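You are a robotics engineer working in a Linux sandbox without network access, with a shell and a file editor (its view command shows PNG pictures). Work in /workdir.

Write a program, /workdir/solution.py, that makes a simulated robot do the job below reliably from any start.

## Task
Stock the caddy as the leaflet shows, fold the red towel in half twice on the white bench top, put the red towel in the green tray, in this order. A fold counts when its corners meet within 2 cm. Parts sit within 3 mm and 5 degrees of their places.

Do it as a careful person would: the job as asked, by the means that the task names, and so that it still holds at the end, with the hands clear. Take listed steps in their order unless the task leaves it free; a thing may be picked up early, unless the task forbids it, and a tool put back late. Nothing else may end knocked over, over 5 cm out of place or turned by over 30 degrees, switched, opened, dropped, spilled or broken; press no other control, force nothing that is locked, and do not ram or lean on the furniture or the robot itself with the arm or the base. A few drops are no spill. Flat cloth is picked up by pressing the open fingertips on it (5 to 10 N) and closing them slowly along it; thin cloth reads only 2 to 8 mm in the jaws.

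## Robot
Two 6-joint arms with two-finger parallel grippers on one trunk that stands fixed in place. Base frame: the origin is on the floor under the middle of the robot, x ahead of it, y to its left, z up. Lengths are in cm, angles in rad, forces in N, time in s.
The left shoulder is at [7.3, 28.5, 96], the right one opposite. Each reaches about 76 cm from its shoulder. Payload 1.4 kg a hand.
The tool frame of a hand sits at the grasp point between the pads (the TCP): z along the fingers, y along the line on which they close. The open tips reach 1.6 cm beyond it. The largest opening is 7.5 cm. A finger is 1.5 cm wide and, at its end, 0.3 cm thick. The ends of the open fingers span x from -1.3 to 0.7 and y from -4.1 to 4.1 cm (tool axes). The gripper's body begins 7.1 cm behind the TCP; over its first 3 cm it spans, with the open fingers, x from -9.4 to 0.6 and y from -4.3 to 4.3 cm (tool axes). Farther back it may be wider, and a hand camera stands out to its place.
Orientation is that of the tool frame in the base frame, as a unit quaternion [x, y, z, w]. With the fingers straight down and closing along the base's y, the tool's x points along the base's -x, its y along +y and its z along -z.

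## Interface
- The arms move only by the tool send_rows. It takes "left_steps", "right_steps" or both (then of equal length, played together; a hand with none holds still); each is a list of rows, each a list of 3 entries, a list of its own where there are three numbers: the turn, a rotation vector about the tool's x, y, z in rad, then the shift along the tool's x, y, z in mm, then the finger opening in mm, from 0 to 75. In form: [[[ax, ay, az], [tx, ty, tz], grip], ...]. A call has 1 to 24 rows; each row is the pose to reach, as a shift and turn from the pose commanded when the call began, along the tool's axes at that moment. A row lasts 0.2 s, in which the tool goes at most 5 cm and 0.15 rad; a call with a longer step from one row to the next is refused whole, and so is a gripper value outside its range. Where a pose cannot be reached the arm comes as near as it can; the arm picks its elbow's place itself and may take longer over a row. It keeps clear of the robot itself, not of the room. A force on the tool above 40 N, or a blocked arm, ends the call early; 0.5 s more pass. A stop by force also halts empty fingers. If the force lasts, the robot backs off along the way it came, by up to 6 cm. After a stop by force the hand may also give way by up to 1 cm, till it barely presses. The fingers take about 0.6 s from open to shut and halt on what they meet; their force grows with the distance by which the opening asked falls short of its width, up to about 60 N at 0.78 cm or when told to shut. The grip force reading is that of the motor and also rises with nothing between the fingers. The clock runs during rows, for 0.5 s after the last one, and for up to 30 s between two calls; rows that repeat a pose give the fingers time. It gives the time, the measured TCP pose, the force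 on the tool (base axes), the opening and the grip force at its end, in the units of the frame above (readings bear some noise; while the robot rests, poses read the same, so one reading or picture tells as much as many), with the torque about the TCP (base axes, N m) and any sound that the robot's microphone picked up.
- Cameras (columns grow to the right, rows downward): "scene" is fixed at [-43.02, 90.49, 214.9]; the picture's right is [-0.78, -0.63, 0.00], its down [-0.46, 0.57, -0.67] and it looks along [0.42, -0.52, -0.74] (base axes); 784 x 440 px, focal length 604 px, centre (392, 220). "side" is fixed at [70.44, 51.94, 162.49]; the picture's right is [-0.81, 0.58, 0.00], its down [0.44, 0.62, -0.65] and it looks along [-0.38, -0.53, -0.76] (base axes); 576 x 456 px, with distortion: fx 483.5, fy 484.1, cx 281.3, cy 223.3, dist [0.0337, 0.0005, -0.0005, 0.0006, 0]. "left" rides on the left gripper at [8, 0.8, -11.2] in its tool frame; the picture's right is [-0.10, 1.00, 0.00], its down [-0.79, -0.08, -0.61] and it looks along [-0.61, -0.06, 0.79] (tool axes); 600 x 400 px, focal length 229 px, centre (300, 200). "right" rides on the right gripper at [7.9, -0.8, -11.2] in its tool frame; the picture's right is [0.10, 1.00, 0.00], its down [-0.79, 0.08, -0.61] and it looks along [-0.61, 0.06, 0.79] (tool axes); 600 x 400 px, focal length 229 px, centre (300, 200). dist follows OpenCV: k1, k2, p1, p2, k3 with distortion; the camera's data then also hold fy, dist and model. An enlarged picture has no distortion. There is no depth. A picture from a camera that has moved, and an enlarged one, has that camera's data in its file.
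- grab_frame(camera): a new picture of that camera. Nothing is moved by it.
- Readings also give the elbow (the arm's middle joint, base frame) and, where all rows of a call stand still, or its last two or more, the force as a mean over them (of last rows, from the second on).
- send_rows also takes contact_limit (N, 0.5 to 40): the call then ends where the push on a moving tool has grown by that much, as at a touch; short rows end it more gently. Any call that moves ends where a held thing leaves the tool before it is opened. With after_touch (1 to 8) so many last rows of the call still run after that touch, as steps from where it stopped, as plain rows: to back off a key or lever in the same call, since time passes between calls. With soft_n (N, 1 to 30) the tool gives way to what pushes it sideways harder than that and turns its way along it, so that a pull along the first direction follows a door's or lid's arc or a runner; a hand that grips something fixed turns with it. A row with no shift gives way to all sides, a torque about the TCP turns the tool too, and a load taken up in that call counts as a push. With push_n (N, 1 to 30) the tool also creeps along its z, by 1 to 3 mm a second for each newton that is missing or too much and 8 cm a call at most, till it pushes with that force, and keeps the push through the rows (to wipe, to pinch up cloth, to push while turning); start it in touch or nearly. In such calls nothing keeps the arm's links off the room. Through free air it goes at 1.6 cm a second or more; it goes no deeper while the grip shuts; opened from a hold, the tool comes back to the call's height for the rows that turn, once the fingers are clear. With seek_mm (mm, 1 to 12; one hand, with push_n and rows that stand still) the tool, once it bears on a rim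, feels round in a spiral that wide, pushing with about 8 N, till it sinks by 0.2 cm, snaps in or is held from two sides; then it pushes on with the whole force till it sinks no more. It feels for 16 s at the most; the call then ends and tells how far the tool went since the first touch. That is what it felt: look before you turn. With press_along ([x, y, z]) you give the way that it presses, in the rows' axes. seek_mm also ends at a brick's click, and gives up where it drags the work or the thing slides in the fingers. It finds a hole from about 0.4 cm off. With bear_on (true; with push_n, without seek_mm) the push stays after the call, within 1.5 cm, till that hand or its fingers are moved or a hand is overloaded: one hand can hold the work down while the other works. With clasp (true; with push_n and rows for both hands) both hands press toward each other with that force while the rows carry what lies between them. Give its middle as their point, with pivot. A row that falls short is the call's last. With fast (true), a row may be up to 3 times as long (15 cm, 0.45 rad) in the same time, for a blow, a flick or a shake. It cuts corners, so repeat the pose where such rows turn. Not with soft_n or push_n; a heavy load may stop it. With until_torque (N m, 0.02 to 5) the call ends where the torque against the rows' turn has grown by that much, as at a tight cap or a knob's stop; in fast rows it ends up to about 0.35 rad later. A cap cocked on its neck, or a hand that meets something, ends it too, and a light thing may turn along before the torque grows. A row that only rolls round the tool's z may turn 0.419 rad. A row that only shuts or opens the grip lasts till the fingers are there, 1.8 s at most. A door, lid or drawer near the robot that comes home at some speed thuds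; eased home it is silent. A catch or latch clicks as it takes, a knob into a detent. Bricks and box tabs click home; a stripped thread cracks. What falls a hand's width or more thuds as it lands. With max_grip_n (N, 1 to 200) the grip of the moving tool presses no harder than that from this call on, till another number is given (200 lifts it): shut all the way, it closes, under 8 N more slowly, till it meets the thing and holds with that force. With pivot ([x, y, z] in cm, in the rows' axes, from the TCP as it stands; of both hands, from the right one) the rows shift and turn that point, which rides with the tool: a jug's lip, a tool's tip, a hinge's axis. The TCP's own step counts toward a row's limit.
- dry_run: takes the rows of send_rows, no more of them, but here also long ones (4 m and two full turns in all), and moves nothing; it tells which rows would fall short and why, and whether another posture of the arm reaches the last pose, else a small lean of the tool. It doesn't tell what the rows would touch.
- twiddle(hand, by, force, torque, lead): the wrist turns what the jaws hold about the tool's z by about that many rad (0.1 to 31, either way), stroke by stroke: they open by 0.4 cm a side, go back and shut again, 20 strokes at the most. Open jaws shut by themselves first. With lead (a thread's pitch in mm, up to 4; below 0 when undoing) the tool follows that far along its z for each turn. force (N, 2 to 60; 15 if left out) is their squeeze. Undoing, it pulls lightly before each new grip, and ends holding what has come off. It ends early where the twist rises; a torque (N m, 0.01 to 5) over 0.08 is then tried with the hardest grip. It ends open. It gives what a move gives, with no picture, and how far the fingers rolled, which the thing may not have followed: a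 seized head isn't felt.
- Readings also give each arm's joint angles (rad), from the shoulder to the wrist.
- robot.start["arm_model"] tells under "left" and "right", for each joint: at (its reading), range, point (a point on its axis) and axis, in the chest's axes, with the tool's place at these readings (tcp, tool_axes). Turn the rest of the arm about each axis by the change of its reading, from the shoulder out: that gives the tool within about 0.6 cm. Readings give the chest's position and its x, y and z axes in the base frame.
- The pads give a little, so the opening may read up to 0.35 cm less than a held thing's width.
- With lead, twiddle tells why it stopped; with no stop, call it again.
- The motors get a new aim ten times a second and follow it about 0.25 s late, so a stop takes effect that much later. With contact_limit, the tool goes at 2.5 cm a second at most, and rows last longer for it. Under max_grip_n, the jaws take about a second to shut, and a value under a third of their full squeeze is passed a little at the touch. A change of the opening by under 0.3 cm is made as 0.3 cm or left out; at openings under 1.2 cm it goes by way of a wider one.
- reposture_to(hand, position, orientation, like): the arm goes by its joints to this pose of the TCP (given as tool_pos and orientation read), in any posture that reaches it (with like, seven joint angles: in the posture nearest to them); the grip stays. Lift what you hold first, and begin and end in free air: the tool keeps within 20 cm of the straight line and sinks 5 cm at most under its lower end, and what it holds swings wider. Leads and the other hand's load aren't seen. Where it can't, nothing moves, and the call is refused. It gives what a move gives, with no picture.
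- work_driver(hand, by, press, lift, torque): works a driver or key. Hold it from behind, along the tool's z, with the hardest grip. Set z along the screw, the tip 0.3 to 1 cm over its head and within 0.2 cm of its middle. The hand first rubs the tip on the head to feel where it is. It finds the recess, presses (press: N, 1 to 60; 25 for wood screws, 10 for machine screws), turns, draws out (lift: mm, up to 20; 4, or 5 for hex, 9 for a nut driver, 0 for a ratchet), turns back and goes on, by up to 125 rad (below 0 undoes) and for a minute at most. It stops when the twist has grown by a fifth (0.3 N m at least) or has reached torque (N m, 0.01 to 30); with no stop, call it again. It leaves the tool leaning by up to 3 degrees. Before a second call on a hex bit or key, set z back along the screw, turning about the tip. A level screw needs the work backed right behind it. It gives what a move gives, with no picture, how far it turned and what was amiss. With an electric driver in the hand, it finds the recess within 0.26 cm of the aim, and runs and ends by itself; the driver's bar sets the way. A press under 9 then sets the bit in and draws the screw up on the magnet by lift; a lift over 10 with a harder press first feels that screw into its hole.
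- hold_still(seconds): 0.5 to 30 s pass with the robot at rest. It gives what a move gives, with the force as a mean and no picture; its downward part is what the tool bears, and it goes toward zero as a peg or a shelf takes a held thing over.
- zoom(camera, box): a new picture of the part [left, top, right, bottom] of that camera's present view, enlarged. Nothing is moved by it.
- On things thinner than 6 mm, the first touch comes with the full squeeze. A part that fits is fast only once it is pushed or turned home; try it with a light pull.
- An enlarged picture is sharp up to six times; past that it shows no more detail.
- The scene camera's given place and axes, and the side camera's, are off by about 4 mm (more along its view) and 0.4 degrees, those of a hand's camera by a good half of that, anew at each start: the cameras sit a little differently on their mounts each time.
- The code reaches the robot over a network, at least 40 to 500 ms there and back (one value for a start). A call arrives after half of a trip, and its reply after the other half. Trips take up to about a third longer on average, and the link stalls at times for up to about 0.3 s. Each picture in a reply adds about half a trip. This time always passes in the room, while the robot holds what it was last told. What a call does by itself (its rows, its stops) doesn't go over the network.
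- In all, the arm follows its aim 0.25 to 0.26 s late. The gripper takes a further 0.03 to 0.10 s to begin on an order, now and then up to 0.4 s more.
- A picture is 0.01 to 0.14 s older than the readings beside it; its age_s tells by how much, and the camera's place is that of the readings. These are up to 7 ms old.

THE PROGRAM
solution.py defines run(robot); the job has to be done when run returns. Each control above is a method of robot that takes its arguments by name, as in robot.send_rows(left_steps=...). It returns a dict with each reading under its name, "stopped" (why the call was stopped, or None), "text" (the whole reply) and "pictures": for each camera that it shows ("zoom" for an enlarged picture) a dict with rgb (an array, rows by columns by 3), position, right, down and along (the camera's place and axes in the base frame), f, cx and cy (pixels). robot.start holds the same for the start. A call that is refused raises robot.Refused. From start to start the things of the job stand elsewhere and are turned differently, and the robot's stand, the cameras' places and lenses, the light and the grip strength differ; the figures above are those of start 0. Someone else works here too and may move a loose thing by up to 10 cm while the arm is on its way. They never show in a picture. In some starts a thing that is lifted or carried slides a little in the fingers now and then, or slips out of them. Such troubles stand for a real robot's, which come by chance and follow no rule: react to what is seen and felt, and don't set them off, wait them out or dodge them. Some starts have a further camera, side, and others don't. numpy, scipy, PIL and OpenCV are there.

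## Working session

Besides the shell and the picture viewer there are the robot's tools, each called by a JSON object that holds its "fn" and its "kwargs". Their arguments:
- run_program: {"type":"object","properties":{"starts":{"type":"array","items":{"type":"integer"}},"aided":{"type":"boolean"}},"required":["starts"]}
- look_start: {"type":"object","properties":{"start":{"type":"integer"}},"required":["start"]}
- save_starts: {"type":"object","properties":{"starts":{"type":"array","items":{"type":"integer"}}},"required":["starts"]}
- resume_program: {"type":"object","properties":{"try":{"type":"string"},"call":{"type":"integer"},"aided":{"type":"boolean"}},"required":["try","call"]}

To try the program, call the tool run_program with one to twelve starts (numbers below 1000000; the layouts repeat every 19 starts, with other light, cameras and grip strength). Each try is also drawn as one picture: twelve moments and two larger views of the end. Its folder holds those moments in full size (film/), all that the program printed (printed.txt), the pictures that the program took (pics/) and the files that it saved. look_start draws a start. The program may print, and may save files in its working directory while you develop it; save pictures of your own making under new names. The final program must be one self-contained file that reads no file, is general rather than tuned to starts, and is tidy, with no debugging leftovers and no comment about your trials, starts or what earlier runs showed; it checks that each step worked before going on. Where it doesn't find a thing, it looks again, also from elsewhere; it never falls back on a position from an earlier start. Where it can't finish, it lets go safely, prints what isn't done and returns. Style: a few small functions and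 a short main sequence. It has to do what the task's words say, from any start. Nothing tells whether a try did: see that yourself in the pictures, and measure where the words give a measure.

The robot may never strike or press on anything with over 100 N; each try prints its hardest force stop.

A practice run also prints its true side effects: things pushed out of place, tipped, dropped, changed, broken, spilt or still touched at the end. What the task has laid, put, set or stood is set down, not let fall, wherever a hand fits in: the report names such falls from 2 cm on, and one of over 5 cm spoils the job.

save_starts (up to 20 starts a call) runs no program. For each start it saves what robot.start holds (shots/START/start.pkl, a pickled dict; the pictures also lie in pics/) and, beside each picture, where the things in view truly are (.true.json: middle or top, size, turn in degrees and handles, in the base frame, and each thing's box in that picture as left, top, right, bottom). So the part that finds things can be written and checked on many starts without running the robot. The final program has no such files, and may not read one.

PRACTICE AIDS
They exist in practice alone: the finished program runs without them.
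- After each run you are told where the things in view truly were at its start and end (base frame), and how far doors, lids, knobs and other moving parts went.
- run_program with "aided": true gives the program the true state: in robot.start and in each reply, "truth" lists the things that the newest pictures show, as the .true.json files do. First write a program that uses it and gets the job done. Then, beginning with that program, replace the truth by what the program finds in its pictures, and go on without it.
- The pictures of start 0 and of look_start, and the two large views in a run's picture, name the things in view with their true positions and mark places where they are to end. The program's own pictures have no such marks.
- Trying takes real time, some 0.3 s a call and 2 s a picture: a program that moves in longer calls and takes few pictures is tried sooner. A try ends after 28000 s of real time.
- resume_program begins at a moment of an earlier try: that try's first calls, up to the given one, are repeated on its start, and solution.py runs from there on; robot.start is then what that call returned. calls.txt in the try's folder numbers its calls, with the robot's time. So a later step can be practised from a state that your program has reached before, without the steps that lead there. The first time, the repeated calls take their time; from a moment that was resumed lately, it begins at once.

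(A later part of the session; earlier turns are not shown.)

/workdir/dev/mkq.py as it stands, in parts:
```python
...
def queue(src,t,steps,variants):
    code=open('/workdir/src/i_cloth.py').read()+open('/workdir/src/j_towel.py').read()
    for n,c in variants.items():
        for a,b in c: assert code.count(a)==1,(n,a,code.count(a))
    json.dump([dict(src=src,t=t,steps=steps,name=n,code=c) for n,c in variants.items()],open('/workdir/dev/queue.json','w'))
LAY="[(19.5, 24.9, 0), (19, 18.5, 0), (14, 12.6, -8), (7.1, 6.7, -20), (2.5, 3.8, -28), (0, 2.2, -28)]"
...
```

View /workdir/v/a.png

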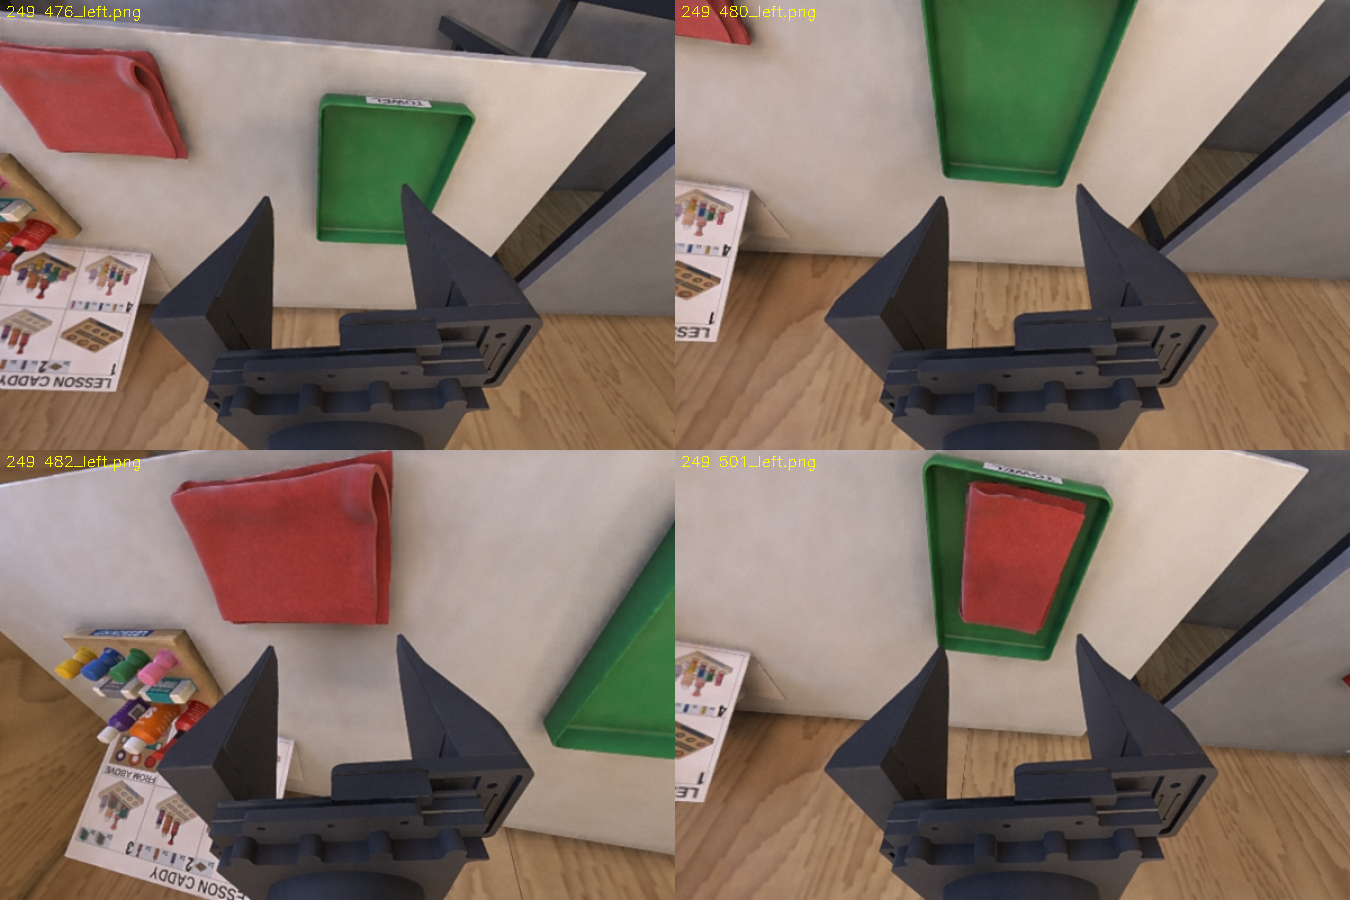

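```bash
cd /workdir/dev; cat > q67.py <<'E'
import glob,re,sys,numpy as np
np.set_printoptions(precision=1,suppress=True,linewidth=170,floatmode='fixed',sign=' ')
def nums(s): return [float(x) for x in re.findall(r'-?\d+\.?\d*',s)]
for d in sorted(sum([glob.glob(f'/workdir/runs/{r}_*') for r in sys.argv[1].split(',')],[])):
    L=[re.sub(r'^\[[^]]*\] ','',l.rstrip()) for l in open(d+'/log.txt')]
    J=[i for i,l in enumerate(L) if l.startswith('END')]
    if not J: continue
    j=J[-1];car=[l for l in L[:j] if l.startswith('  carried')][-1];C=np.array(nums(car.split(' w ')[1])[2:14]).reshape(4,3);T=np.array(nums(car.split('tips')[1]))
    E=np.array(nums(L[j])[1:13]).reshape(4,3);F=[l for l in L if l.startswith('F2')];F=np.array(nums(F[-1])[2:14]).reshape(4,3) if F else np.array([[-.3,.2,0],[.7,.2,0],[0,.4,0],[-.3,-.9,0]])
    C3=np.array(nums(L[j-1].split(' w ')[1])[2:14]).reshape(4,3)
    D=E[:,0]+F[:,1];print(d[14:17],d[-3:],'tipz %.1f'%T[2],'c0',C[0]-[T[0],T[1],0],'c1',C[1]-[T[0],T[1],0],'c3',C[3]-[T[0],T[1],0],'final x',C3[:,0]-T[0],'D0 %.1f'%(D[0]-D[1:].mean()),'K',nums(L[j])[-2])
E
python3 q67.py 029,030,035,036,037,042,043
```

```text
029 191 tipz 76.5 c0 [-2.9  2.2 74.7] c1 [-3.4  2.8 75.2] c3 [-2.2  5.9 81.0] final x [-4.2 -4.7 -4.7 -3.7] D0 0.3 K -13.31
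029 192 tipz 76.1 c0 [-3.0  3.7 75.2] c1 [-2.2  4.5 75.3] c3 [-2.2  5.6 77.1] final x [-3.0 -4.0 -4.5 -3.3] D0 0.8 K -9.7
029 193 tipz 76.0 c0 [-2.0  5.2 74.7] c1 [-2.6  5.3 75.0] c3 [-1.9  6.4 77.1] final x [-2.4 -3.8 -4.0 -3.2] D0 0.9 K -10.33
029 194 tipz 76.3 c0 [-2.8  4.8 74.7] c1 [-3.5  5.0 75.9] c3 [-2.4  6.6 79.5] final x [-2.8 -4.2 -3.7 -3.4] D0 0.7 K -9.38
029 196 tipz 76.2 c0 [-3.2  3.9 74.7] c1 [-3.4  4.9 75.9] c3 [-2.7  6.3 80.9] final x [-3.8 -4.8 -5.9 -4.5] D0 1.4 K -10.42
029 197 tipz 76.1 c0 [-2.9  4.9 74.7] c1 [-3.2  5.8 76.2] c3 [-2.2  6.6 79.8] final x [-3.1 -4.0 -5.0 -3.6] D0 1.0 K -10.12
029 198 tipz 76.1 c0 [-2.6  5.8 74.7] c1 [-3.6  6.0 75.3] c3 [-2.5  7.6 78.5] final x [-3.1 -4.1 -3.8 -2.7] D0 0.4 K -10.52
029 201 tipz 76.0 c0 [-3.7  5.6 74.7] c1 [-4.8  4.5 75.8] c3 [-3.1  5.7 78.1] final x [-3.7 -5.7 -5.7 -5.2] D0 1.3 K -11.98
029 202 tipz 76.0 c0 [-1.9  4.0 74.7] c1 [-2.6  5.1 76.0] c3 [-1.0  6.2 80.2] final x [-2.4 -3.6 -4.6 -3.2] D0 1.3 K -9.61
029 204 tipz 75.8 c0 [-3.1  5.6 74.7] c1 [-3.7  6.2 76.0] c3 [-2.9  7.1 78.8] final x [-3.4 -4.4 -5.4 -3.8] D0 1.2 K -9.58
029 205 tipz 76.0 c0 [-2.4  5.1 74.7] c1 [-2.9  6.1 75.5] c3 [-2.1  7.1 79.7] final x [-2.8 -4.2 -4.4 -3.6] D0 0.9 K -9.28
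029 207 tipz 76.0 c0 [-3.2  5.2 74.7] c1 [-3.9  5.2 75.4] c3 [-3.1  7.0 78.9] final x [-3.3 -4.5 -4.3 -3.5] D0 0.6 K -10.11
030 209 tipz 76.3 c0 [-3.3  5.4 74.7] c1 [-3.8  6.2 75.3] c3 [-1.4  7.3 79.6] final x [-3.4 -4.1 -4.4 -3.1] D0 0.7 K -9.49
030 210 tipz 76.4 c0 [-2.5  4.0 74.7] c1 [-3.1  4.3 75.2] c3 [-1.3  6.8 79.1] final x [-2.6 -3.3 -3.0 -2.2] D0 0.7 K -8.62
030 211 tipz 76.1 c0 [-2.1  5.5 74.7] c1 [-3.1  5.6 75.9] c3 [-2.4  7.5 78.8] final x [-2.3 -3.8 -3.4 -2.6] D0 0.9 K -10.22
030 214 tipz 76.3 c0 [-2.5  4.7 74.7] c1 [-3.7  5.0 74.9] c3 [-3.0  5.9 80.8] final x [-4.4 -5.9 -5.9 -4.5] D0 1.3 K -10.61
030 216 tipz 76.2 c0 [-3.1  5.3 74.7] c1 [-4.4  6.0 76.5] c3 [-2.0  6.6 79.4] final x [-3.5 -4.7 -4.0 -3.2] D0 1.2 K -9.8
030 218 tipz 76.0 c0 [-2.5  4.9 74.7] c1 [-2.8  6.0 76.0] c3 [-2.2  6.8 78.9] final x [-2.9 -3.3 -4.5 -3.0] D0 0.7 K -9.77
030 219 tipz 76.4 c0 [-1.5  5.5 74.7] c1 [-2.4  6.4 76.6] c3 [-1.5  6.9 79.9] final x [-2.1 -3.0 -3.4 -2.4] D0 0.6 K -9.1
030 222 tipz 76.4 c0 [-2.0  6.5 74.7] c1 [-2.3  7.3 76.1] c3 [-1.6  7.1 80.0] final x [-2.2 -2.8 -4.4 -2.9] D0 0.9 K -8.54
030 224 tipz 76.2 c0 [-2.0  4.7 74.7] c1 [-2.9  5.2 74.9] c3 [-1.7  5.8 79.5] final x [-2.1 -3.0 -3.0 -2.4] D0 0.7 K -8.71
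030 225 tipz 76.3 c0 [-3.4  5.2 74.7] c1 [-4.1  6.0 76.3] c3 [-1.5  7.3 79.7] final x [-3.5 -4.3 -4.4 -2.9] D0 0.8 K -9.5
030 227 tipz 76.2 c0 [-2.3  5.5 74.7] c1 [-3.2  6.0 75.0] c3 [-1.7  7.3 80.4] final x [-2.4 -3.4 -3.1 -2.0] D0 0.6 K -9.04
035 214 tipz 76.4 c0 [-3.5  5.2 74.7] c1 [-4.3  6.0 76.3] c3 [-3.1  6.6 79.6] final x [-3.7 -5.0 -5.1 -4.0] D0 1.3 K -9.59
036 214 tipz 76.4 c0 [  0.4   4.2  74.6] c1 [-4.0  4.5 74.7] c3 [-3.2  6.1 80.6] final x [ 0.3 -5.4 -5.5 -4.3] D0 5.7 K -8.86
037 214 tipz 76.3 c0 [-3.6  5.4 74.7] c1 [-4.5  6.0 77.0] c3 [-1.8  6.9 79.9] final x [-3.7 -5.2 -4.9 -3.7] D0 1.2 K -10.21
042 214 tipz 76.5 c0 [  0.2   4.6  74.7] c1 [-3.3  5.1 74.8] c3 [-3.2  5.9 81.1] final x [ 0.1 -5.7 -5.6 -4.4] D0 5.6 K -9.14
043 214 tipz 76.5 c0 [  0.4   4.4  74.6] c1 [-3.6  5.3 74.8] c3 [-2.6  6.4 80.5] final x [-4.7 -5.8 -5.7 -4.3] D0 0.9 K -10.46
```

```bash
cd /workdir/dev; ls; cat build.sh; cat mkq.py; cat rd.sh; cat q67.py
```

```text
build.sh
cal.pkl
cal239.pkl
cols.py
dig.sh
e1.py
e10.py
e11.py
e12.py
e2.py
e3.py
e4.py
e5.py
e6.py
e6d.py
e7.py
e8.py
e9.py
ed.py
fit0.py
fit1.py
fr.py
hand.py
kin0.py
lib.py
lying.pkl
mkq.py
mock.py
p1.py
p2.py
p3.py
p30.py
p4.py
p40.py
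p41.py
p42.py
p43.py
p44.py
p45.py
p46.py
p47.py
p48.py
p49.py
p5.py
p50.py
p51.py
p52.py
p53.py
p54.py
p55.py
p56.py
p6.py
packets.pkl
prof.py
prof2.py
prof3.py
prof4.py
pv.py
q1.py
q10.py
q11.py
q12.py
q13.py
q14.py
q15.py
q16.py
q17.py
q18.py
q19.py
q2.py
q20.py
q21.py
q22.py
q23.py
q3.py
q30.py
q31.py
q32.py
q4.py
q40.py
q41.py
q42.py
q43.py
q44.py
q5.py
q50.py
q51.py
q52.py
q53.py
q54.py
q55.py
q6.py
q60.py
q61.py
q62.py
q63.py
q64.py
q65.py
q66.py
q67.py
q7.py
q8.py
q9.py
qq.py
queue.json
rd.sh
res.py
res2.py
s1.py
s2.py
s3.py
show.py
sol_e5.py
sol_e6.py
sol_e7.py
solution_032.py
solution_041.py
spr.py
src_013
src_014
src_015
src_016
src_017
src_021
src_024
src_027
src_029
src_030
src_032
src_041
strips.pkl
t1.py
t2.py
t3.py
t4.py
t5.py
t6.py
t7.py
t8.py
tab.py
util.py
vw.py
wall.py
wr.py
x0.py
x1.py
x2.py
x2a.py
x3.py
x4.py
x5.py
x6.py
x7.py
x8.py
xlog.py
#!/bin/bash
# build.sh [extra dev files...]
cd /workdir; cat src/[a-y]_*.py "$@" > solution.py; python3 -m py_compile solution.py && wc -l solution.py
import json
def queue(src,t,steps,variants):
    code=open('/workdir/src/i_cloth.py').read()+open('/workdir/src/j_towel.py').read()
    for n,c in variants.items():
        for a,b in c: assert code.count(a)==1,(n,a,code.count(a))
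    json.dump([dict(src=src,t=t,steps=steps,name=n,code=c) for n,c in variants.items()],open('/workdir/dev/queue.json','w'))
LAY="[(19.5, 24.9, 0), (19, 18.5, 0), (14, 12.6, -8), (7.1, 6.7, -20), (2.5, 3.8, -28), (0, 2.2, -28)]"
def lay(*leans,way=None):
    w=way or eval(LAY);return (LAY,str([(a,l,n) for (a,l,_),n in zip(w,leans)]))
def niplean(a): return ('"left", cloth, 1.5, 12,','"left", cloth, 1.5, %s,'%a)
for r in "$@"; do for d in /workdir/runs/${r}_*; do echo -n "$r "; grep -E "\] (RESUME|F1|F2|END|FAIL|Trace)" $d/log.txt | sed -E 's/^\[[^]]*\] //; s/RESUME [^ ]* //; s/F1 \{.*\}/F1/; s/ K \[.*//; s/.name.: //' | cut -c1-130 | tr '\n' ' '; echo; done; done
import glob,re,sys,numpy as np
np.set_printoptions(precision=1,suppress=True,linewidth=170,floatmode='fixed',sign=' ')
def nums(s): return [float(x) for x in re.findall(r'-?\d+\.?\d*',s)]
for d in sorted(sum([glob.glob(f'/workdir/runs/{r}_*') for r in sys.argv[1].split(',')],[])):
    L=[re.sub(r'^\[[^]]*\] ','',l.rstrip()) for l in open(d+'/log.txt')]
    J=[i for i,l in enumerate(L) if l.startswith('END')]
    if not J: continue
    j=J[-1];car=[l for l in L[:j] if l.startswith('  carried')][-1];C=np.array(nums(car.split(' w ')[1])[2:14]).reshape(4,3);T=np.array(nums(car.split('tips')[1]))
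    E=np.array(nums(L[j])[1:13]).reshape(4,3);F=[l for l in L if l.startswith('F2')];F=np.array(nums(F[-1])[2:14]).reshape(4,3) if F else np.array([[-.3,.2,0],[.7,.2,0],[0,.4,0],[-.3,-.9,0]])
    C3=np.array(nums(L[j-1].split(' w ')[1])[2:14]).reshape(4,3)
    D=E[:,0]+F[:,1];print(d[14:17],d[-3:],'tipz %.1f'%T[2],'c0',C[0]-[T[0],T[1],0],'c1',C[1]-[T[0],T[1],0],'c3',C[3]-[T[0],T[1],0],'final x',C3[:,0]-T[0],'D0 %.1f'%(D[0]-D[1:].mean()),'K',nums(L[j])[-2])
```

```bash
cd /workdir; cat src/j_towel.py
```

```text
# ---------------------------------------------------------------- folding the towel

# The layers of a fold take bends of different lengths. Pinching the first fold askew and laying the second
# a little short, by this many degrees and cm, evens that out, so that the corners meet.
SKEW, ALLOWANCE = 9, (-0.5, -0.3)


class Site:
    """The free part of the bench: how near the robot a thing may lie, and where the caddy and the tray leave room."""

    def __init__(self, rig):
        self.right = caddy_bounds(rig)[:, 1].max()
        self.tray = find_tray(rig)
        self.left = min(self.tray.outline[:, 1].min(), self.right + 52)
        self.y = (self.left + self.right) / 2
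        self.near = max(bench_edge(rig, self.y) + 3.5, np.clip(rig.caddy()[0, 3] - 18.5, 24.5, 27.5))
        self.middle = np.array([self.near + SHORT / 2, self.y])
        self.folds, self.spreads, self.tried = 0, 0, None


def abreast(x, y, lift, width, yaw, lean=0.0):
    """Both hands' poses for carrying cloth between them."""
    return {hand: holding(hand, (x, y + side * width / 2), lift, -side * yaw, side * lean) for hand, side in SIDE.items()}


def span(rig):
    return norm(tips(rig, "left") - tips(rig, "right"))


def free_yaw(rig, hand, xy, wanted, tilt):
    """The yaw nearest to the wanted one at which a hand can pinch at a place without touching the stock."""
    boxes = [box for name in POCKETS for box in solids(name, seat(rig, name))]
    for yaw in sorted([wanted, *range(-90, 91, 15)], key=lambda yaw: abs(yaw - wanted)):
        points = apply(fingertips(hand, xy, 0, yaw, tilt), hand_points(hand, 4))
        if min(gap(points, *box).min() for box in boxes) > 2:
            return yaw
    raise Failed("the stock is in the hand's way")


def take_corner(rig, hand, cloth, corner):
    """Pinch the cloth just inside a corner, after a closer look. The tilt keeps the fingers off folds farther in. Returns the spot."""
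    inward, tilt = unit(cloth.middle - corner), 22
    inside = 1.45 * inward + 0.5 * (hand == "left") * np.array([inward[1], -inward[0]]) * np.sign(inward[0])
    most = 50 if inward[0] > 0 else 90
    for _ in range(2):
        yaw = free_yaw(rig, hand, corner + inside, np.clip(heading(inward), -most, most), tilt)
        hover(rig, {hand: (corner + inside, yaw, tilt * (corner[0] > 25))}, 3.7)
        off = see_towel(rig, hand, 0.4, corner).outline - corner
        tip = off[(off @ inward + 0.4 * norm(off, axis=1)).argmin()]
        corner = corner + tip
        if norm(tip) < 4:
            pinch(rig, {hand: (corner + inside, yaw, tilt)})
            return corner + inside, yaw, tilt
    raise Failed("the towel's corner is not where it was")


def take_side(rig, cloth, corners):
    """Pinch the right corner, draw it away until the other hand has room, and pinch the left one. Returns the hands' spots."""
    xy, yaw, tilt = take_corner(rig, "right", cloth, corners["right"])
    away = xy - corners["left"]
    xy = xy + unit(away) * max(27 - norm(away), 0)
    xy[0] = max(xy[0], 27)
    carry(rig, [at_spots({"right": (xy, yaw, tilt)}, 7)], 8)
    return {"right": (xy, yaw, tilt), "left": take_corner(rig, "left", cloth, corners["left"])}


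def long_side(site, cloth):
    """The corners by which to lift the towel: the near ones, unless those lie too close to the robot or have not served."""
    near = cloth.corners(-1)
    if cloth.area > 0.75 * LONG * SHORT and abs(near["left"][1] - near["right"][1]) > 34:
        return near if min(corner[0] for corner in near.values()) > 24.5 else cloth.corners(1)
    return cloth.near_corners() if site.tried is None else cloth.likely_corners(site.tried)


def spread(rig, site, cloth):
    """Lift the towel by two corners, draw them apart and drag it down flat toward the robot."""
    spots = take_side(rig, cloth, long_side(site, cloth))
    x, across = max(site.near + 9, 35), unit(spots["left"][0] - spots["right"][0])
    width, far = 36, min(site.near + 35.5, 71)
    middle = np.array([max(x - 2, (spots["left"][0] + spots["right"][0])[0] / 2), site.y])
    wide = {hand: (middle + SIDE[hand] * across * np.clip(span(rig) - 3, 26, width) / 2, *spot[1:]) for hand, spot in spots.items()}
    site.spreads, site.tried = site.spreads + 1, np.zeros((2, 2))
    carry(rig, [at_spots(spots, 8), at_spots(wide, 17), abreast(x, site.y, 31.5, width - 1, 45)], 11)
    way = [(far + 2, 31, 0), (far - 4, 26, 0), (site.near + 20, 20, 0), (site.near + 10, 9.5, 0.3), (site.near + 3.5, 3.5, 0.7), (site.near, 1.2, 1)]
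    carry(rig, [abreast(x, site.y, lift, width + more, 45) for x, lift, more in way], 11)
    site.tried = [tips(rig, hand)[:2] for hand in SIDE]
    let_go(rig, SIDE, 3, (-1.5, 0))
    return site.middle


def fetch(rig, site, cloth):
    """Pinch the towel wherever a hand gets at it, away from the tray's rim, and trail it over the free part of the bench."""
    hand = "left" if cloth.middle[1] > site.y - 8 else "right"
    places = [xy for xy in grid(np.arange(26, 75), np.arange(site.right + 5, 65)).reshape(-1, 2)
              if cloth.depth(xy) > 2 and abs(site.tray.depth(xy)) > 4.5]
    if not places:
        raise Failed("the towel lies where no hand gets at it")
    xy = min(places, key=lambda xy: norm(xy - FOOT[hand][:2, 3]))
    spots = {hand: (xy, free_yaw(rig, hand, xy, bearing(hand, xy), 4), 4)}
    hover(rig, spots, 5)
    pinch(rig, spots)
    carry(rig, [at_spots(spots, 14), {hand: holding(hand, xy, 32, 0)}], 11)
    site.tried = np.zeros((2, 2))
    trail_down(rig, site)
    return site.middle


def lies_flat(cloth, slack):
    """Whether the towel lies open with its long sides across, its short sides straight and shortened by no more than the slack."""
    far, near = [cloth.far_corner(side) for side in SIDE.values()], cloth.corners(-1).values()
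    square = all(abs(back @ inward) < 0.22 and norm(cloth.along(tip, back, 17) - tip - 17 * back) < 0.9
                 and SHORT - slack < norm(other - tip) < SHORT + 2 for (tip, back, inward), other in zip(far, near))
    return square and abs(norm(far[0][0] - far[1][0]) - LONG) < 1.6 and cloth.area > 0.88 * LONG * SHORT


def lies_halved(cloth, slack):
    """Whether the towel lies folded once, across. Uneven halves would make it longer, or wider at an end."""
    even = cloth.size[1] < LONG + slack and max(cloth.end_widths()) < SHORT / 2 + slack
    return even and cloth.measures((LONG, SHORT / 2), 2.5) and abs(cloth.yaw) > 65


def crease_spot(cloth, hand):
    """The spot just inside the middle of the open towel's short side."""
    tip, back, _ = cloth.far_corner(SIDE[hand])
    middle = cloth.along(tip, back, SHORT / 2 + 0.2)
    inward = SIDE[hand] * np.array([-back[1], back[0]])
    return middle + (2.2 if hand == "left" else 1.7) * inward, heading(inward) - SKEW, 4


def fold_open(rig, site, cloth):
    """The first fold: lift the towel by its middle line, so that the halves hang even, and lay it down with the crease near."""
    spots = {hand: crease_spot(cloth, hand) for hand in SIDE}
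    hover(rig, spots, 4.5)
    ends = {hand: see_towel(rig, hand, 0.4, spots[hand][0]) for hand in SIDE}
    closer = {hand: crease_spot(ends[hand], hand) for hand in SIDE}
    if max(norm(closer[hand][0] - spots[hand][0]) for hand in SIDE) > 2:
        raise Failed("the towel is not where it was")
    if site.spreads < 3 and min(ends[hand].end_length(hand) for hand in SIDE) < SHORT - 1.2:
        return spread(rig, site, cloth)
    pinch(rig, closer)
    site.folds, site.spreads = site.folds + 1, 0
    x, end = (closer["left"][0] + closer["right"][0])[0] / 2, max(site.near + 2, 31.5)
    y, width = site.left - LONG / 2 - 2.5, LONG - 3.9
    carry(rig, [abreast(x, y, lift, width, 90) for lift in (8, 17)], 8)
    way = [(20, 16, 0), (17, 12, 0), (10, 8, 10), (5.5, 4.7, 25), (2.5, 3.2, 35), (0, 1.6, 35)]
    carry(rig, [abreast(end + ahead, y, lift, width, 90, lean) for ahead, lift, lean in way], 9)
    let_go(rig, SIDE, 4.5, (-4, 0))
    return np.array([end + SHORT / 4, y])


def take_end(rig, hand, cloth, level, lean, opening, least, grip_in):
    """Nip all layers of the folded towel at its end on the hand's side, near the loose corners."""
    for closer in (False, True):
        tip, back, inward = cloth.far_corner(SIDE[hand])
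        edge = cloth.along(tip, back, grip_in)
        if not closer:
            rig.opening[hand] = opening
            travel(rig, {other: astride(hand, edge, inward, lean, opening, -1, 15) if other == hand else parked(other) for other in SIDE})
            cloth = see_towel(rig, hand, level, edge)
    nip(rig, hand, edge, inward, lean, opening)
    if rig.width(hand) < least:
        unhand(rig, hand, -inward)
        raise Failed("the fingers do not hold all layers")
    return tips(rig, hand)[:2]


def fold_strip(rig, site, cloth):
    """The second fold: draw the strip within the right hand's reach and lay its right end on its left."""
    def over(xy, lift, lean):
        return {"right": holding("right", xy, lift, 0, lean, 3)}

    x, y = take_end(rig, "right", cloth, 0.8, 6, 4.6, 0.55, SHORT / 4)
    carry(rig, [over((x, y + 1), 5, 6), over((x, y + 3), 14, 4), over((x, y - 1), 21, 1), over((x, site.right + 2.5), 24, 0)], 8)
    tip, back, inward = see_towel(rig, "right", 1.0, tips(rig, "right")).far_corner(1, 0.3)
    end = tip + SHORT / 4 * back + ALLOWANCE
    if abs(end[0] - x) > 5 or inward[1] > -0.9:
        raise Failed("the strip does not lie straight")
    way = [(21, 17, 0), (15, 14.5, -9), (10, 10, -18), (6.5, 6, -27), (4.5, 3.4, -30)]
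    carry(rig, [over(end + short * inward, lift, lean) for short, lift, lean in way], 8)
    carry(rig, [over(end + 2.6 * inward, 2.5, -30)], 4)
    unhand(rig, "right", -inward)
    return end + inward * LONG / 4 - (2, 0)


def next_step(site, cloth, misses):
    """The step that the towel's shape calls for, unless that has failed time and again."""
    if misses % 4 == 3 or site.tray.depth(cloth.middle) > 0:
        return fetch
    if lies_halved(cloth, 1.1 if site.folds < 3 else 2.5):
        return fold_strip
    return fold_open if lies_flat(cloth, 2 if site.spreads < 4 else 3) else spread


def fold_towel(rig, site):
    """Go on step by step until the towel lies folded twice; an uneven fold is opened again. Returns it as seen then."""
    middle, misses = site.middle, 0
    for _ in range(32):
        cloth = find_towel(rig, middle)
        if cloth.measures((LONG / 2, SHORT / 2), 2.1 if site.folds < 3 else 3) and abs(cloth.yaw) > 65:
            return cloth
        try:
            middle, misses = next_step(site, cloth, misses)(rig, site, cloth), 0
        except Failed:
            middle, misses = cloth.middle, misses + 1
            trail_down(rig, site)
    raise Failed("the towel is not folded")


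def trail_down(rig, site):
    """Draw whatever hangs from the hands out on the free part of the bench, slantwise if only one holds it, and let go."""
    high = [hand for hand in SIDE if rig.holds(hand) and tips(rig, hand)[2] > BENCH + 12]
    way = [(24, 13, 27), (14, 13, 14), (5, 13, 4)] if len(high) > 1 else [(23, -7, 28), (13, 6, 16), (4, 19, 4)]
    if high:
        for hand in [hand for hand in SIDE if not rig.holds(hand)]:
            rig.opening[hand] = 7.5
            travel(rig, {hand: parked(hand)})
        rig.move({hand: [holding(hand, (site.near + x, site.y + y * SIDE[hand]), lift, 0) for x, y, lift in way] for hand in high}, 11)
    set_down(rig)


def set_down(rig):
    """Lower whatever cloth the hands hold to the bench, let go of it and rise."""
    hands = [hand for hand in SIDE if rig.opening[hand] == 0]
    if hands:
        rig.move({hand: [raised(rig.at(hand), min(rig.at(hand)[2, 3], BENCH + 7))] for hand in hands}, 10)
        let_go(rig, hands)
    rise(rig, SIDE)


# ---------------------------------------------------------------- the tray

def in_left(xy, lift, yaw, lean):
    return {"left": holding("left", xy, lift, yaw, lean)}


def lift_packet(rig, site, cloth):
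    """Lift the folded towel by the middle of its loose end, until it hangs free."""
    for least in (0.95, 0.85, 0.7):
        with suppress(Failed):
            x, y = take_end(rig, "left", cloth, 1.5, 12, 7.0, least, SHORT / 4 + 0.3)
            break
        cloth = fold_towel(rig, site)
    else:
        raise Failed("the fingers do not get hold of the folded towel")
    carry(rig, [in_left((x, y - 1), 5, 0, -10), in_left((x, y - 6), 12, 0, -5), in_left((x, y - 11), 25, 0, 0)], 8)


def lay_packet(rig, end, yaw):
    """Lay the hanging towel down fold first, so that it reaches out from the held end in this direction."""
    along = ray(yaw)
    way = [(19.5, 24.9, 0), (19, 18.5, 0), (14, 12.6, -8), (7.1, 6.7, -20), (2.5, 3.8, -28), (0, 2.2, -28)]
    stages = [in_left(end + ahead * along, lift, yaw + 90, lean) for ahead, lift, lean in way]
    carry(rig, [in_left((tips(rig, "left")[:2] + end + 16 * along) / 2, 26, (yaw + 90) / 2, 0), stages[0]], 12)
    for part in (stages[:2], stages[2:4], stages[4:]):
        carry(rig, part, 8)
    rig.grip(["left"], [1.3, 2.2, 3.2])
    rig.shift(["left"], [(*(-1.5 * along), 4)], 6)


def lay_in_tray(rig, site, cloth):
    """Carry the folded towel by its loose end, lay it along the tray and see that it lies there."""
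    tray = find_tray(rig)
    lift_packet(rig, site, cloth)
    lay_packet(rig, tray.middle - 5.8 * ray(tray.yaw) + 0.5 * ray(tray.yaw + 90), tray.yaw)
    overlook(rig, tray.middle, ["left"])
    packet = see_towel(rig, "left", 1.8, tray.middle)
    if not packet.measures((LONG / 2, SHORT / 2), 3) or norm(packet.middle - tray.middle) > 4.5:
        raise Failed("the towel does not lie folded in the tray")
```

```bash
cd /workdir; cat src/i_cloth.py; cat dev/res2.py; cat dev/e12.py; cat dev/queue.json | cut -c1-600
```

```text
# ---------------------------------------------------------------- handling cloth

def jaws(hand, xy, lift, yaw, tilt, lean=0.0, most=60):
    """The tool pose with the fingertips over a place, tilted as nearly so as reach and the robot's body allow; None if there is none."""
    tip = np.array([*xy[:2], BENCH + lift])
    for angle in sorted(range(-16, most + 1, 2), key=lambda angle: abs(angle - tilt)):
        T = tool((0, 0, 0), yaw, angle, lean)
        T = shifted(T, tip + UP * 0.6 * abs(np.sin(np.radians(angle))) - apply(T, (0, 0, 1.6)))
        if reachable(hand, T) and min(gap(apply(T, hand_points(hand, 4)), *box).min() for box in (PLATE, POST[hand])) > 2.5:
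            return T
    return None


def fingertips(hand, xy, lift, yaw, tilt=4, lean=0.0):
    """The same, with the yaw giving way toward the arm's own direction where it must."""
    toward = (bearing(hand, xy) - yaw + 180) % 360 - 180
    for share in np.arange(0, 1.01, 0.1):
        T = jaws(hand, xy, lift, yaw + share * toward, tilt, lean * (1 - share), 70 if abs(toward) * (1 - share) < 35 else 40)
        if T is not None:
            return T
    for turn in (20, -20, 40, -40, 60, -60):
        T = jaws(hand, xy, lift, yaw + turn, tilt)
        if T is not None:
            return T
    raise Failed(f"{np.round(xy)} is out of the {hand} hand's reach")


def tips(rig, hand):
    return apply(rig.at(hand), (0, 0, 1.6))


def at_spots(spots, lift):
    """The tool poses over each hand's spot, which is a place, a yaw and a tilt."""
    return {hand: fingertips(hand, xy, lift, yaw, tilt) for hand, (xy, yaw, tilt) in spots.items()}


def carry(rig, stages, speed):
    """Take the hands through their poses stage by stage."""
    stopped = rig.move({hand: [stage[hand] for stage in stages] for hand in stages[0]}, speed)
    if stopped:
        raise Failed(stopped)


def hover(rig, spots, opening):
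    """Bring each hand's open fingers over its spot; an idle hand gets out of the way."""
    rig.opening.update(dict.fromkeys(spots, opening))
    travel(rig, {**{hand: parked(hand) for hand in SIDE if rig.opening[hand]}, **at_spots(spots, 19)})
    carry(rig, [at_spots(spots, 6)], 15)


def press(rig, poses, depth):
    """Come down on the bench at these poses. The arms are soft: they aim below it, step by step, until it is well felt."""
    for up, speed in ((2.4, 7), (0.9, 3.5)):
        rig.move({hand: [shifted(T, UP * up)] for hand, T in poses.items()}, speed)
    free = {hand: rig.borne(hand) for hand in poses}
    for step, enough in zip([0.9] + [depth / 3] * 5, (11, 11, 11, 11, 7, 6)):
        light = [hand for hand in poses if rig.borne(hand) < free[hand] + enough]
        if not light or rig.shift(light, [-UP * step], 3.5):
            break


def gather(rig, poses, depth, drift=(0, 0, 0)):
    """Close the pressing fingertips slowly, the hands drifting so far for each cm of closing."""
    for _ in range(4):
        start = max(map(rig.width, poses))
        openings = [*np.arange(start - 0.5, 0.9, -0.5), 0]
        path = [pose(np.multiply(drift, start - max(width, 0.8))) for width in [start] + openings]
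        if not rig.send({hand: [way @ rig.read(hand) for way in path] for hand in poses}, openings, max_grip_n=200):
            break
        press(rig, {hand: raised(rig.at(hand), T[2, 3]) for hand, T in poses.items()}, depth)
    rig.grip(poses, [0])


def pinch(rig, spots, depth=1.8):
    """Pinch up the cloth at each hand's spot and lift it a little."""
    press(rig, at_spots(spots, 0), depth)
    gather(rig, at_spots(spots, 0), depth)
    rig.shift(spots, [UP * (depth + 2.5)], 7)
    if not all(map(rig.holds, spots)):
        raise Failed("the fingers hold no cloth")


def let_go(rig, hands, opening=3.0, back=(0, 0)):
    rig.grip(hands, list(np.linspace(0, opening, 4)[1:]))
    rig.shift(hands, [(*back, 4)], 6)
    rise(rig, hands)


def holding(hand, xy, lift, yaw, lean=0.0, spare=0.0):
    """A tool pose for carrying cloth, with the fingertips over a place and some reach to spare."""
    out = np.r_[spare * ray(bearing(hand, xy)), 0]
    tip, T = np.array([*xy[:2], BENCH + lift]) + out, tool((0, 0, 0), yaw, 4, lean)
    try:
        return shifted(within_reach(hand, shifted(T, tip - apply(T, (0, 0, 1.6))), pivot=tip), -out)
    except Failed:
        return fingertips(hand, xy, lift, yaw, 4, lean)


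def astride(hand, edge, inward, lean, opening, depth, lift):
    """The tool pose that leans toward an edge of cloth, with its lower fingertip that deep under the edge."""
    across = np.r_[inward * np.cos(np.radians(lean)), np.sin(np.radians(lean))]
    middle = np.r_[edge + inward * depth, lift] + across * (opening / 2 + 0.3)
    return fingertips(hand, middle[:2], middle[2], heading(inward) + 90 * SIDE[hand], 4, -SIDE[hand] * lean)


def nip(rig, hand, edge, inward, lean, opening):
    """Pin the cloth with one finger and sweep its edges up with the other."""
    poses = {hand: astride(hand, edge, inward, lean, opening, -1, 0)}
    press(rig, poses, 1.6)
    gather(rig, poses, 1.6, np.r_[inward * np.cos(np.radians(lean)), -0.6 * np.sin(np.radians(lean))] / 2)


def unhand(rig, hand, outward):
    """Let go of an edge that has been laid down, leaving the finger on the cloth's side where it is."""
    T = rig.read(hand)
    across = T[:3, 1] * np.sign(T[:2, 1] @ outward)
    way = np.r_[across[:2], abs(across[2])] / 2
    rig.send({hand: [shifted(T, way * w) for w in (0, 0.3, 1.2, 2.2, 2.2)]}, [1.3, 2.2, 3.2, 3.2])
    rig.shift([hand], [(*(outward * far), up) for far, up in ((2, 0.8), (4, 1.2), (5, 5))], 6)
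    rise(rig, [hand])
import json,fcntl,glob
def _views(run):
    out=[]
    with open(f'/workdir/runs/{run}/views.pkl','rb') as f:
        while True:
            try: out.append(pickle.load(f))
            except EOFError: return out
def pop(t):
    with open('/workdir/dev/queue.json','r+') as f:
        fcntl.flock(f,fcntl.LOCK_EX);Q=json.load(f);k=[i for i,q in enumerate(Q) if abs(q['t']-t)<1.5][0];q=Q.pop(k);f.seek(0);f.truncate();json.dump(Q,f)
    return q
def resume(robot):
    q=pop(robot.start['t']);VS=_views(q['src']);e=min(VS,key=lambda e:abs(e['now']['t']-q['t']))
    robot.start['pictures']={c:robot.grab_frame(camera=c)['pictures'][c] for c in ('left','right')}
    rig=Rig(robot);rig.errors,rig.doubt,rig.mounts=e['errors'],e['doubt'],e['mounts']
    rig.whites={v['cam']:v['white'] for v in VS};s=int(q['src'].split('start')[1])%19
    rig.off=e['extra']['off'];rig.extra=dict(off=rig.off);rig.B=apply(rig.off,[*TAB[s]['B'],74])[:2];rig.trayc=rig.B+[-17,36]
    rig.var={k:v for k,v in q.items() if k not in('t','src','steps','code')};rig.say('RESUME',q['src'],rig.var)
    code=open('/workdir/src/i_cloth.py').read()+open('/workdir/src/j_towel.py').read()
    for a,b in q['code']:
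        assert code.count(a)==1,a
        code=code.replace(a,b)
    exec(code,globals())
    for fn in ('spread','fetch','fold_open','fold_strip','lay_in_tray'): stage(fn)
    wrap('nip',None,lambda r,rig,*a:report(rig,'  nipped'));wrap('carry',None,_cb)
    site=Site.__new__(Site);site.right=caddy_bounds(rig)[:,1].max();site.left=min(rig.trayc[1]-11.2,site.right+52);site.y=(site.left+site.right)/2;site.near=max(rig.B[0]-34,np.clip(rig.caddy()[0,3]-18.5,24.5,27.5));site.spreads=4;site.folds=1;site.middle=np.array([site.near+14.6,site.y]);site.tried=None
    rig.tw=[t for t in e['truth'] if t['name']=='red towel'][0]
    return rig,site,np.array(rig.tw['centre'][:2]),q
def run(robot):
    rig,site,m,q=resume(robot)
    try:
        for step in q['steps']:
            cloth=find_towel(rig,m);m=globals()[step](rig,site,cloth)
    except Exception: rig.say(traceback.format_exc())
def tcorn(rig):
    t=[t for t in rig.now.get('truth') or [] if t['name']=='red towel']
    if t: rig.tw=t[0]
    return apply(rig.off,rig.tw['own_corners']) if hasattr(rig,'tw') else np.zeros((4,3))
def spread_of(C): return max(norm((a-b)[:2]) for a in C for b in C)
def rel(C): return ' '.join('(%.1f %.1f %.1f)'%(*(c-C.mean(0))[:2],c[2]-74) for c in C)
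def report(rig,tag):
    C=tcorn(rig);rig.say(tag,'w',rig.width('left'),rig.width('right'),' | '.join(' '.join('%.1f'%v for v in c) for c in C),getattr(rig,'tw',{}).get('lies_open'),getattr(rig,'tw',{}).get('top_z'),'tips',*[tips(rig,h).round(1) for h in SIDE if rig.opening[h]<7.4]);return C
def stage(fn):
    f=globals()[fn]
    def g(rig,*a,**k):
        rig.tag=fn;rig.say('>',fn)
        try: r=f(rig,*a,**k)
        except Failed as e: report(rig,'FAIL %s %s'%(fn,e));raise
        C=report(rig,'<'+fn);rig.tag='after '+fn
        if fn=='fold_open': rig.say('F1',rig.var,(C[1]-C[0]).round(1),(C[2]-C[3]).round(1));zooms(rig,C,'zoom1')
        if fn=='fold_strip': rig.say('F2 %.1f'%spread_of(C),rel(C),'dT',(C[2:].mean(0)-C[:2].mean(0))[:2])
        if fn=='lay_in_tray': rig.say('END %.1f'%spread_of(C),rel(C),'K',C.mean(0)[:2]-rig.trayc)
        return r
    globals()[fn]=g
def zooms(rig,C,tag): pass
for fn in ('spread','fetch','fold_open','fold_strip','lay_in_tray'): stage(fn)
def _ft(r,rig,middle):
    C=tcorn(rig);rig.say('SEE area %.0f'%r.area,r.size,'yaw %.1f'%r.yaw,r.middle,r.whole,'flat',lies_flat(r,1.2),[round(float(norm(r.corners(1)[h]-r.corners(-1)[h])),1) for h in SIDE],'far',*[r.far_corner(s)[0]-C[k,:2] for s,k in((1,1),(-1,2))])
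wrap('find_towel',None,_ft)
wrap('find_tray',None,lambda r,rig:rig.say('TRAY',r.middle-rig.trayc,r.size,round(r.yaw,1),r.whole))
wrap('bench_edge',_tag('edge'),lambda r,rig,y:rig.say('EDGE',round(r,1),round(rig.B[0]-37.5,1)))
def _pb(rig,spots,*a):
    C=report(rig,'  prepinch')
    if rig.tag=='spread': rig.say('  aim',[round(float(np.degrees(np.arcsin(-rig.at(h)[2,0])))) for h in spots],*[(int(k),v[0]-C[k,:2]) for v in spots.values() for k in [norm(C[:,:2]-v[0],axis=1).argmin()]])
    elif rig.tag=='fold_open': rig.say('  aim',*[round(float((spots[h][0]-C[k,:2])@unit(np.array([1,-1])*(C[1]-C[2])[[1,0]])),2) for h,k in(('left',1),('right',2))])
wrap('pinch',_pb,lambda r,rig,*a:report(rig,'  pinched'))
wrap('nip',lambda rig,hand,edge,inward,*a:rig.say('  nip',edge,inward,'rel',edge-tcorn(rig)[:,:2][2]),lambda r,rig,*a:report(rig,'  nipped'))
def _cb(r,rig,stages,speed):
    if speed!=5 and speed!=15: report(rig,'  carried')
wrap('carry',None,_cb)
def _p0(rig,poses,depth): rig.trace=lambda:' '.join('%.1f/%.0f'%(tips(rig,h)[2]-74,rig.borne(h)) for h in poses);rig.traced=[]
def _p1(r,rig,poses,depth): rig.trace=None;rig.say('  press',*poses,' | '.join(rig.traced[1:]))
wrap('press',_p0,_p1)
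def _cal(r,rig):
    s=layout(rig.robot);i=ST.index(s) if s in ST else s
    rig.var=variant(i);globals().update(rig.var)
    rig.off=rig.caddy()@inv(standing(np.add(TAB[s]['B'],[-8.5,-37.5]),0,77));rig.say('layout',s,rig.var,rig.off[:2,3])
    rig.B=apply(rig.off,[*TAB[s]['B'],74])[:2];rig.trayc=rig.B+[-17,36]
wrap('calibrate',_tag('cal'),_cal)
def _st(r,rig): rig.say('STOCKED');rig.extra=dict(off=rig.off);rig.tag='start'
wrap('stock_caddy',None,_st)
wrap('withdraw',lambda rig:rig.say('DONE'))
ST=[18,2,1,5,10,9,13,16,17,7,0,15]
def variant(i): return dict(early=[0,55,70][i%3])
[]
```

```bash
cd /workdir/dev; python3 q67.py 030,031,033,034,035,036,037,038,042,043 2>&1 | cut -c1-200; bash rd.sh 035 036 037 038 042 043
```

```text
030 209 tipz 76.3 c0 [-3.3  5.4 74.7] c1 [-3.8  6.2 75.3] c3 [-1.4  7.3 79.6] final x [-3.4 -4.1 -4.4 -3.1] D0 0.7 K -9.49
030 210 tipz 76.4 c0 [-2.5  4.0 74.7] c1 [-3.1  4.3 75.2] c3 [-1.3  6.8 79.1] final x [-2.6 -3.3 -3.0 -2.2] D0 0.7 K -8.62
030 211 tipz 76.1 c0 [-2.1  5.5 74.7] c1 [-3.1  5.6 75.9] c3 [-2.4  7.5 78.8] final x [-2.3 -3.8 -3.4 -2.6] D0 0.9 K -10.22
030 214 tipz 76.3 c0 [-2.5  4.7 74.7] c1 [-3.7  5.0 74.9] c3 [-3.0  5.9 80.8] final x [-4.4 -5.9 -5.9 -4.5] D0 1.3 K -10.61
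030 216 tipz 76.2 c0 [-3.1  5.3 74.7] c1 [-4.4  6.0 76.5] c3 [-2.0  6.6 79.4] final x [-3.5 -4.7 -4.0 -3.2] D0 1.2 K -9.8
030 218 tipz 76.0 c0 [-2.5  4.9 74.7] c1 [-2.8  6.0 76.0] c3 [-2.2  6.8 78.9] final x [-2.9 -3.3 -4.5 -3.0] D0 0.7 K -9.77
030 219 tipz 76.4 c0 [-1.5  5.5 74.7] c1 [-2.4  6.4 76.6] c3 [-1.5  6.9 79.9] final x [-2.1 -3.0 -3.4 -2.4] D0 0.6 K -9.1
030 222 tipz 76.4 c0 [-2.0  6.5 74.7] c1 [-2.3  7.3 76.1] c3 [-1.6  7.1 80.0] final x [-2.2 -2.8 -4.4 -2.9] D0 0.9 K -8.54
030 224 tipz 76.2 c0 [-2.0  4.7 74.7] c1 [-2.9  5.2 74.9] c3 [-1.7  5.8 79.5] final x [-2.1 -3.0 -3.0 -2.4] D0 0.7 K -8.71
030 225 tipz 76.3 c0 [-3.4  5.2 74.7] c1 [-4.1  6.0 76.3] c3 [-1.5  7.3 79.7] final x [-3.5 -4.3 -4.4 -2.9] D0 0.8 K -9.5
030 227 tipz 76.2 c0 [-2.3  5.5 74.7] c1 [-3.2  6.0 75.0] c3 [-1.7  7.3 80.4] final x [-2.4 -3.4 -3.1 -2.0] D0 0.6 K -9.04
Traceback (most recent call last):
  File "/workdir/dev/q67.py", line 5, in <module>
    L=[re.sub(r'^\[[^]]*\] ','',l.rstrip()) for l in open(d+'/log.txt')]
                                                     ~~~~^^^^^^^^^^^^^^
FileNotFoundError: [Errno 2] No such file or directory: '/workdir/runs/033_start239/log.txt'
035 {'base'} END 1.6 (0.8 -0.4 0.7) (-0.6 0.5 1.1) (-0.6 -0.1 1.8) (0.5 -0.0 2.5) 
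036 {'pre25'} END 6.1 (4.0 -1.6 0.7) (-1.7 0.7 0.8) (-1.8 0.0 1.3) (-0.6 0.8 2.4) 
037 {'lean15'} END 1.8 (0.7 -0.5 0.7) (-0.8 0.4 1.1) (-0.5 -0.1 2.1) (0.7 0.2 2.5) 
038 {'nip20'} FAIL lay_in_tray the fingers do not get hold of the folded towel w 7.49 7.49 42.6 19.3 74.3 | 43.9 19.4 75.0 | 43.9 20.1 75.6 | 44 Traceback (most recent call last): 
042 {'nodrag'} END 6.0 (4.0 -1.1 0.7) (-1.8 0.5 0.7) (-1.7 -0.1 1.3) (-0.5 0.7 2.3) 
043 {'nodrag_nip6'} END 1.6 (0.4 -0.7 0.7) (-0.7 0.3 1.4) (-0.6 0.0 2.1) (0.8 0.4 2.4) 
```

```bash
cd /workdir/dev; python3 -c "
from mkq import *
A=[(19.5, 24.9, 0), (19, 18.5, 0), (14, 12.6, -8), (7.1, 7.4, -20), (2.5, 4.8, -28), (0, 3.8, -28)]
B=[(19.5, 24.9, 0), (19, 18.5, 0), (14, 12.6, -8), (7.1, 7.8, -20), (2.5, 5.5, -35), (0, 4.8, -40)]
queue('030_start214',660.8,['lay_in_tray'],dict(high38=[(LAY,str(A))],high48=[(LAY,str(B))]))"; ./build.sh dev/xlog.py dev/tab.py dev/wr.py dev/e12.py dev/res2.py
```

```text
2024 solution.py
```

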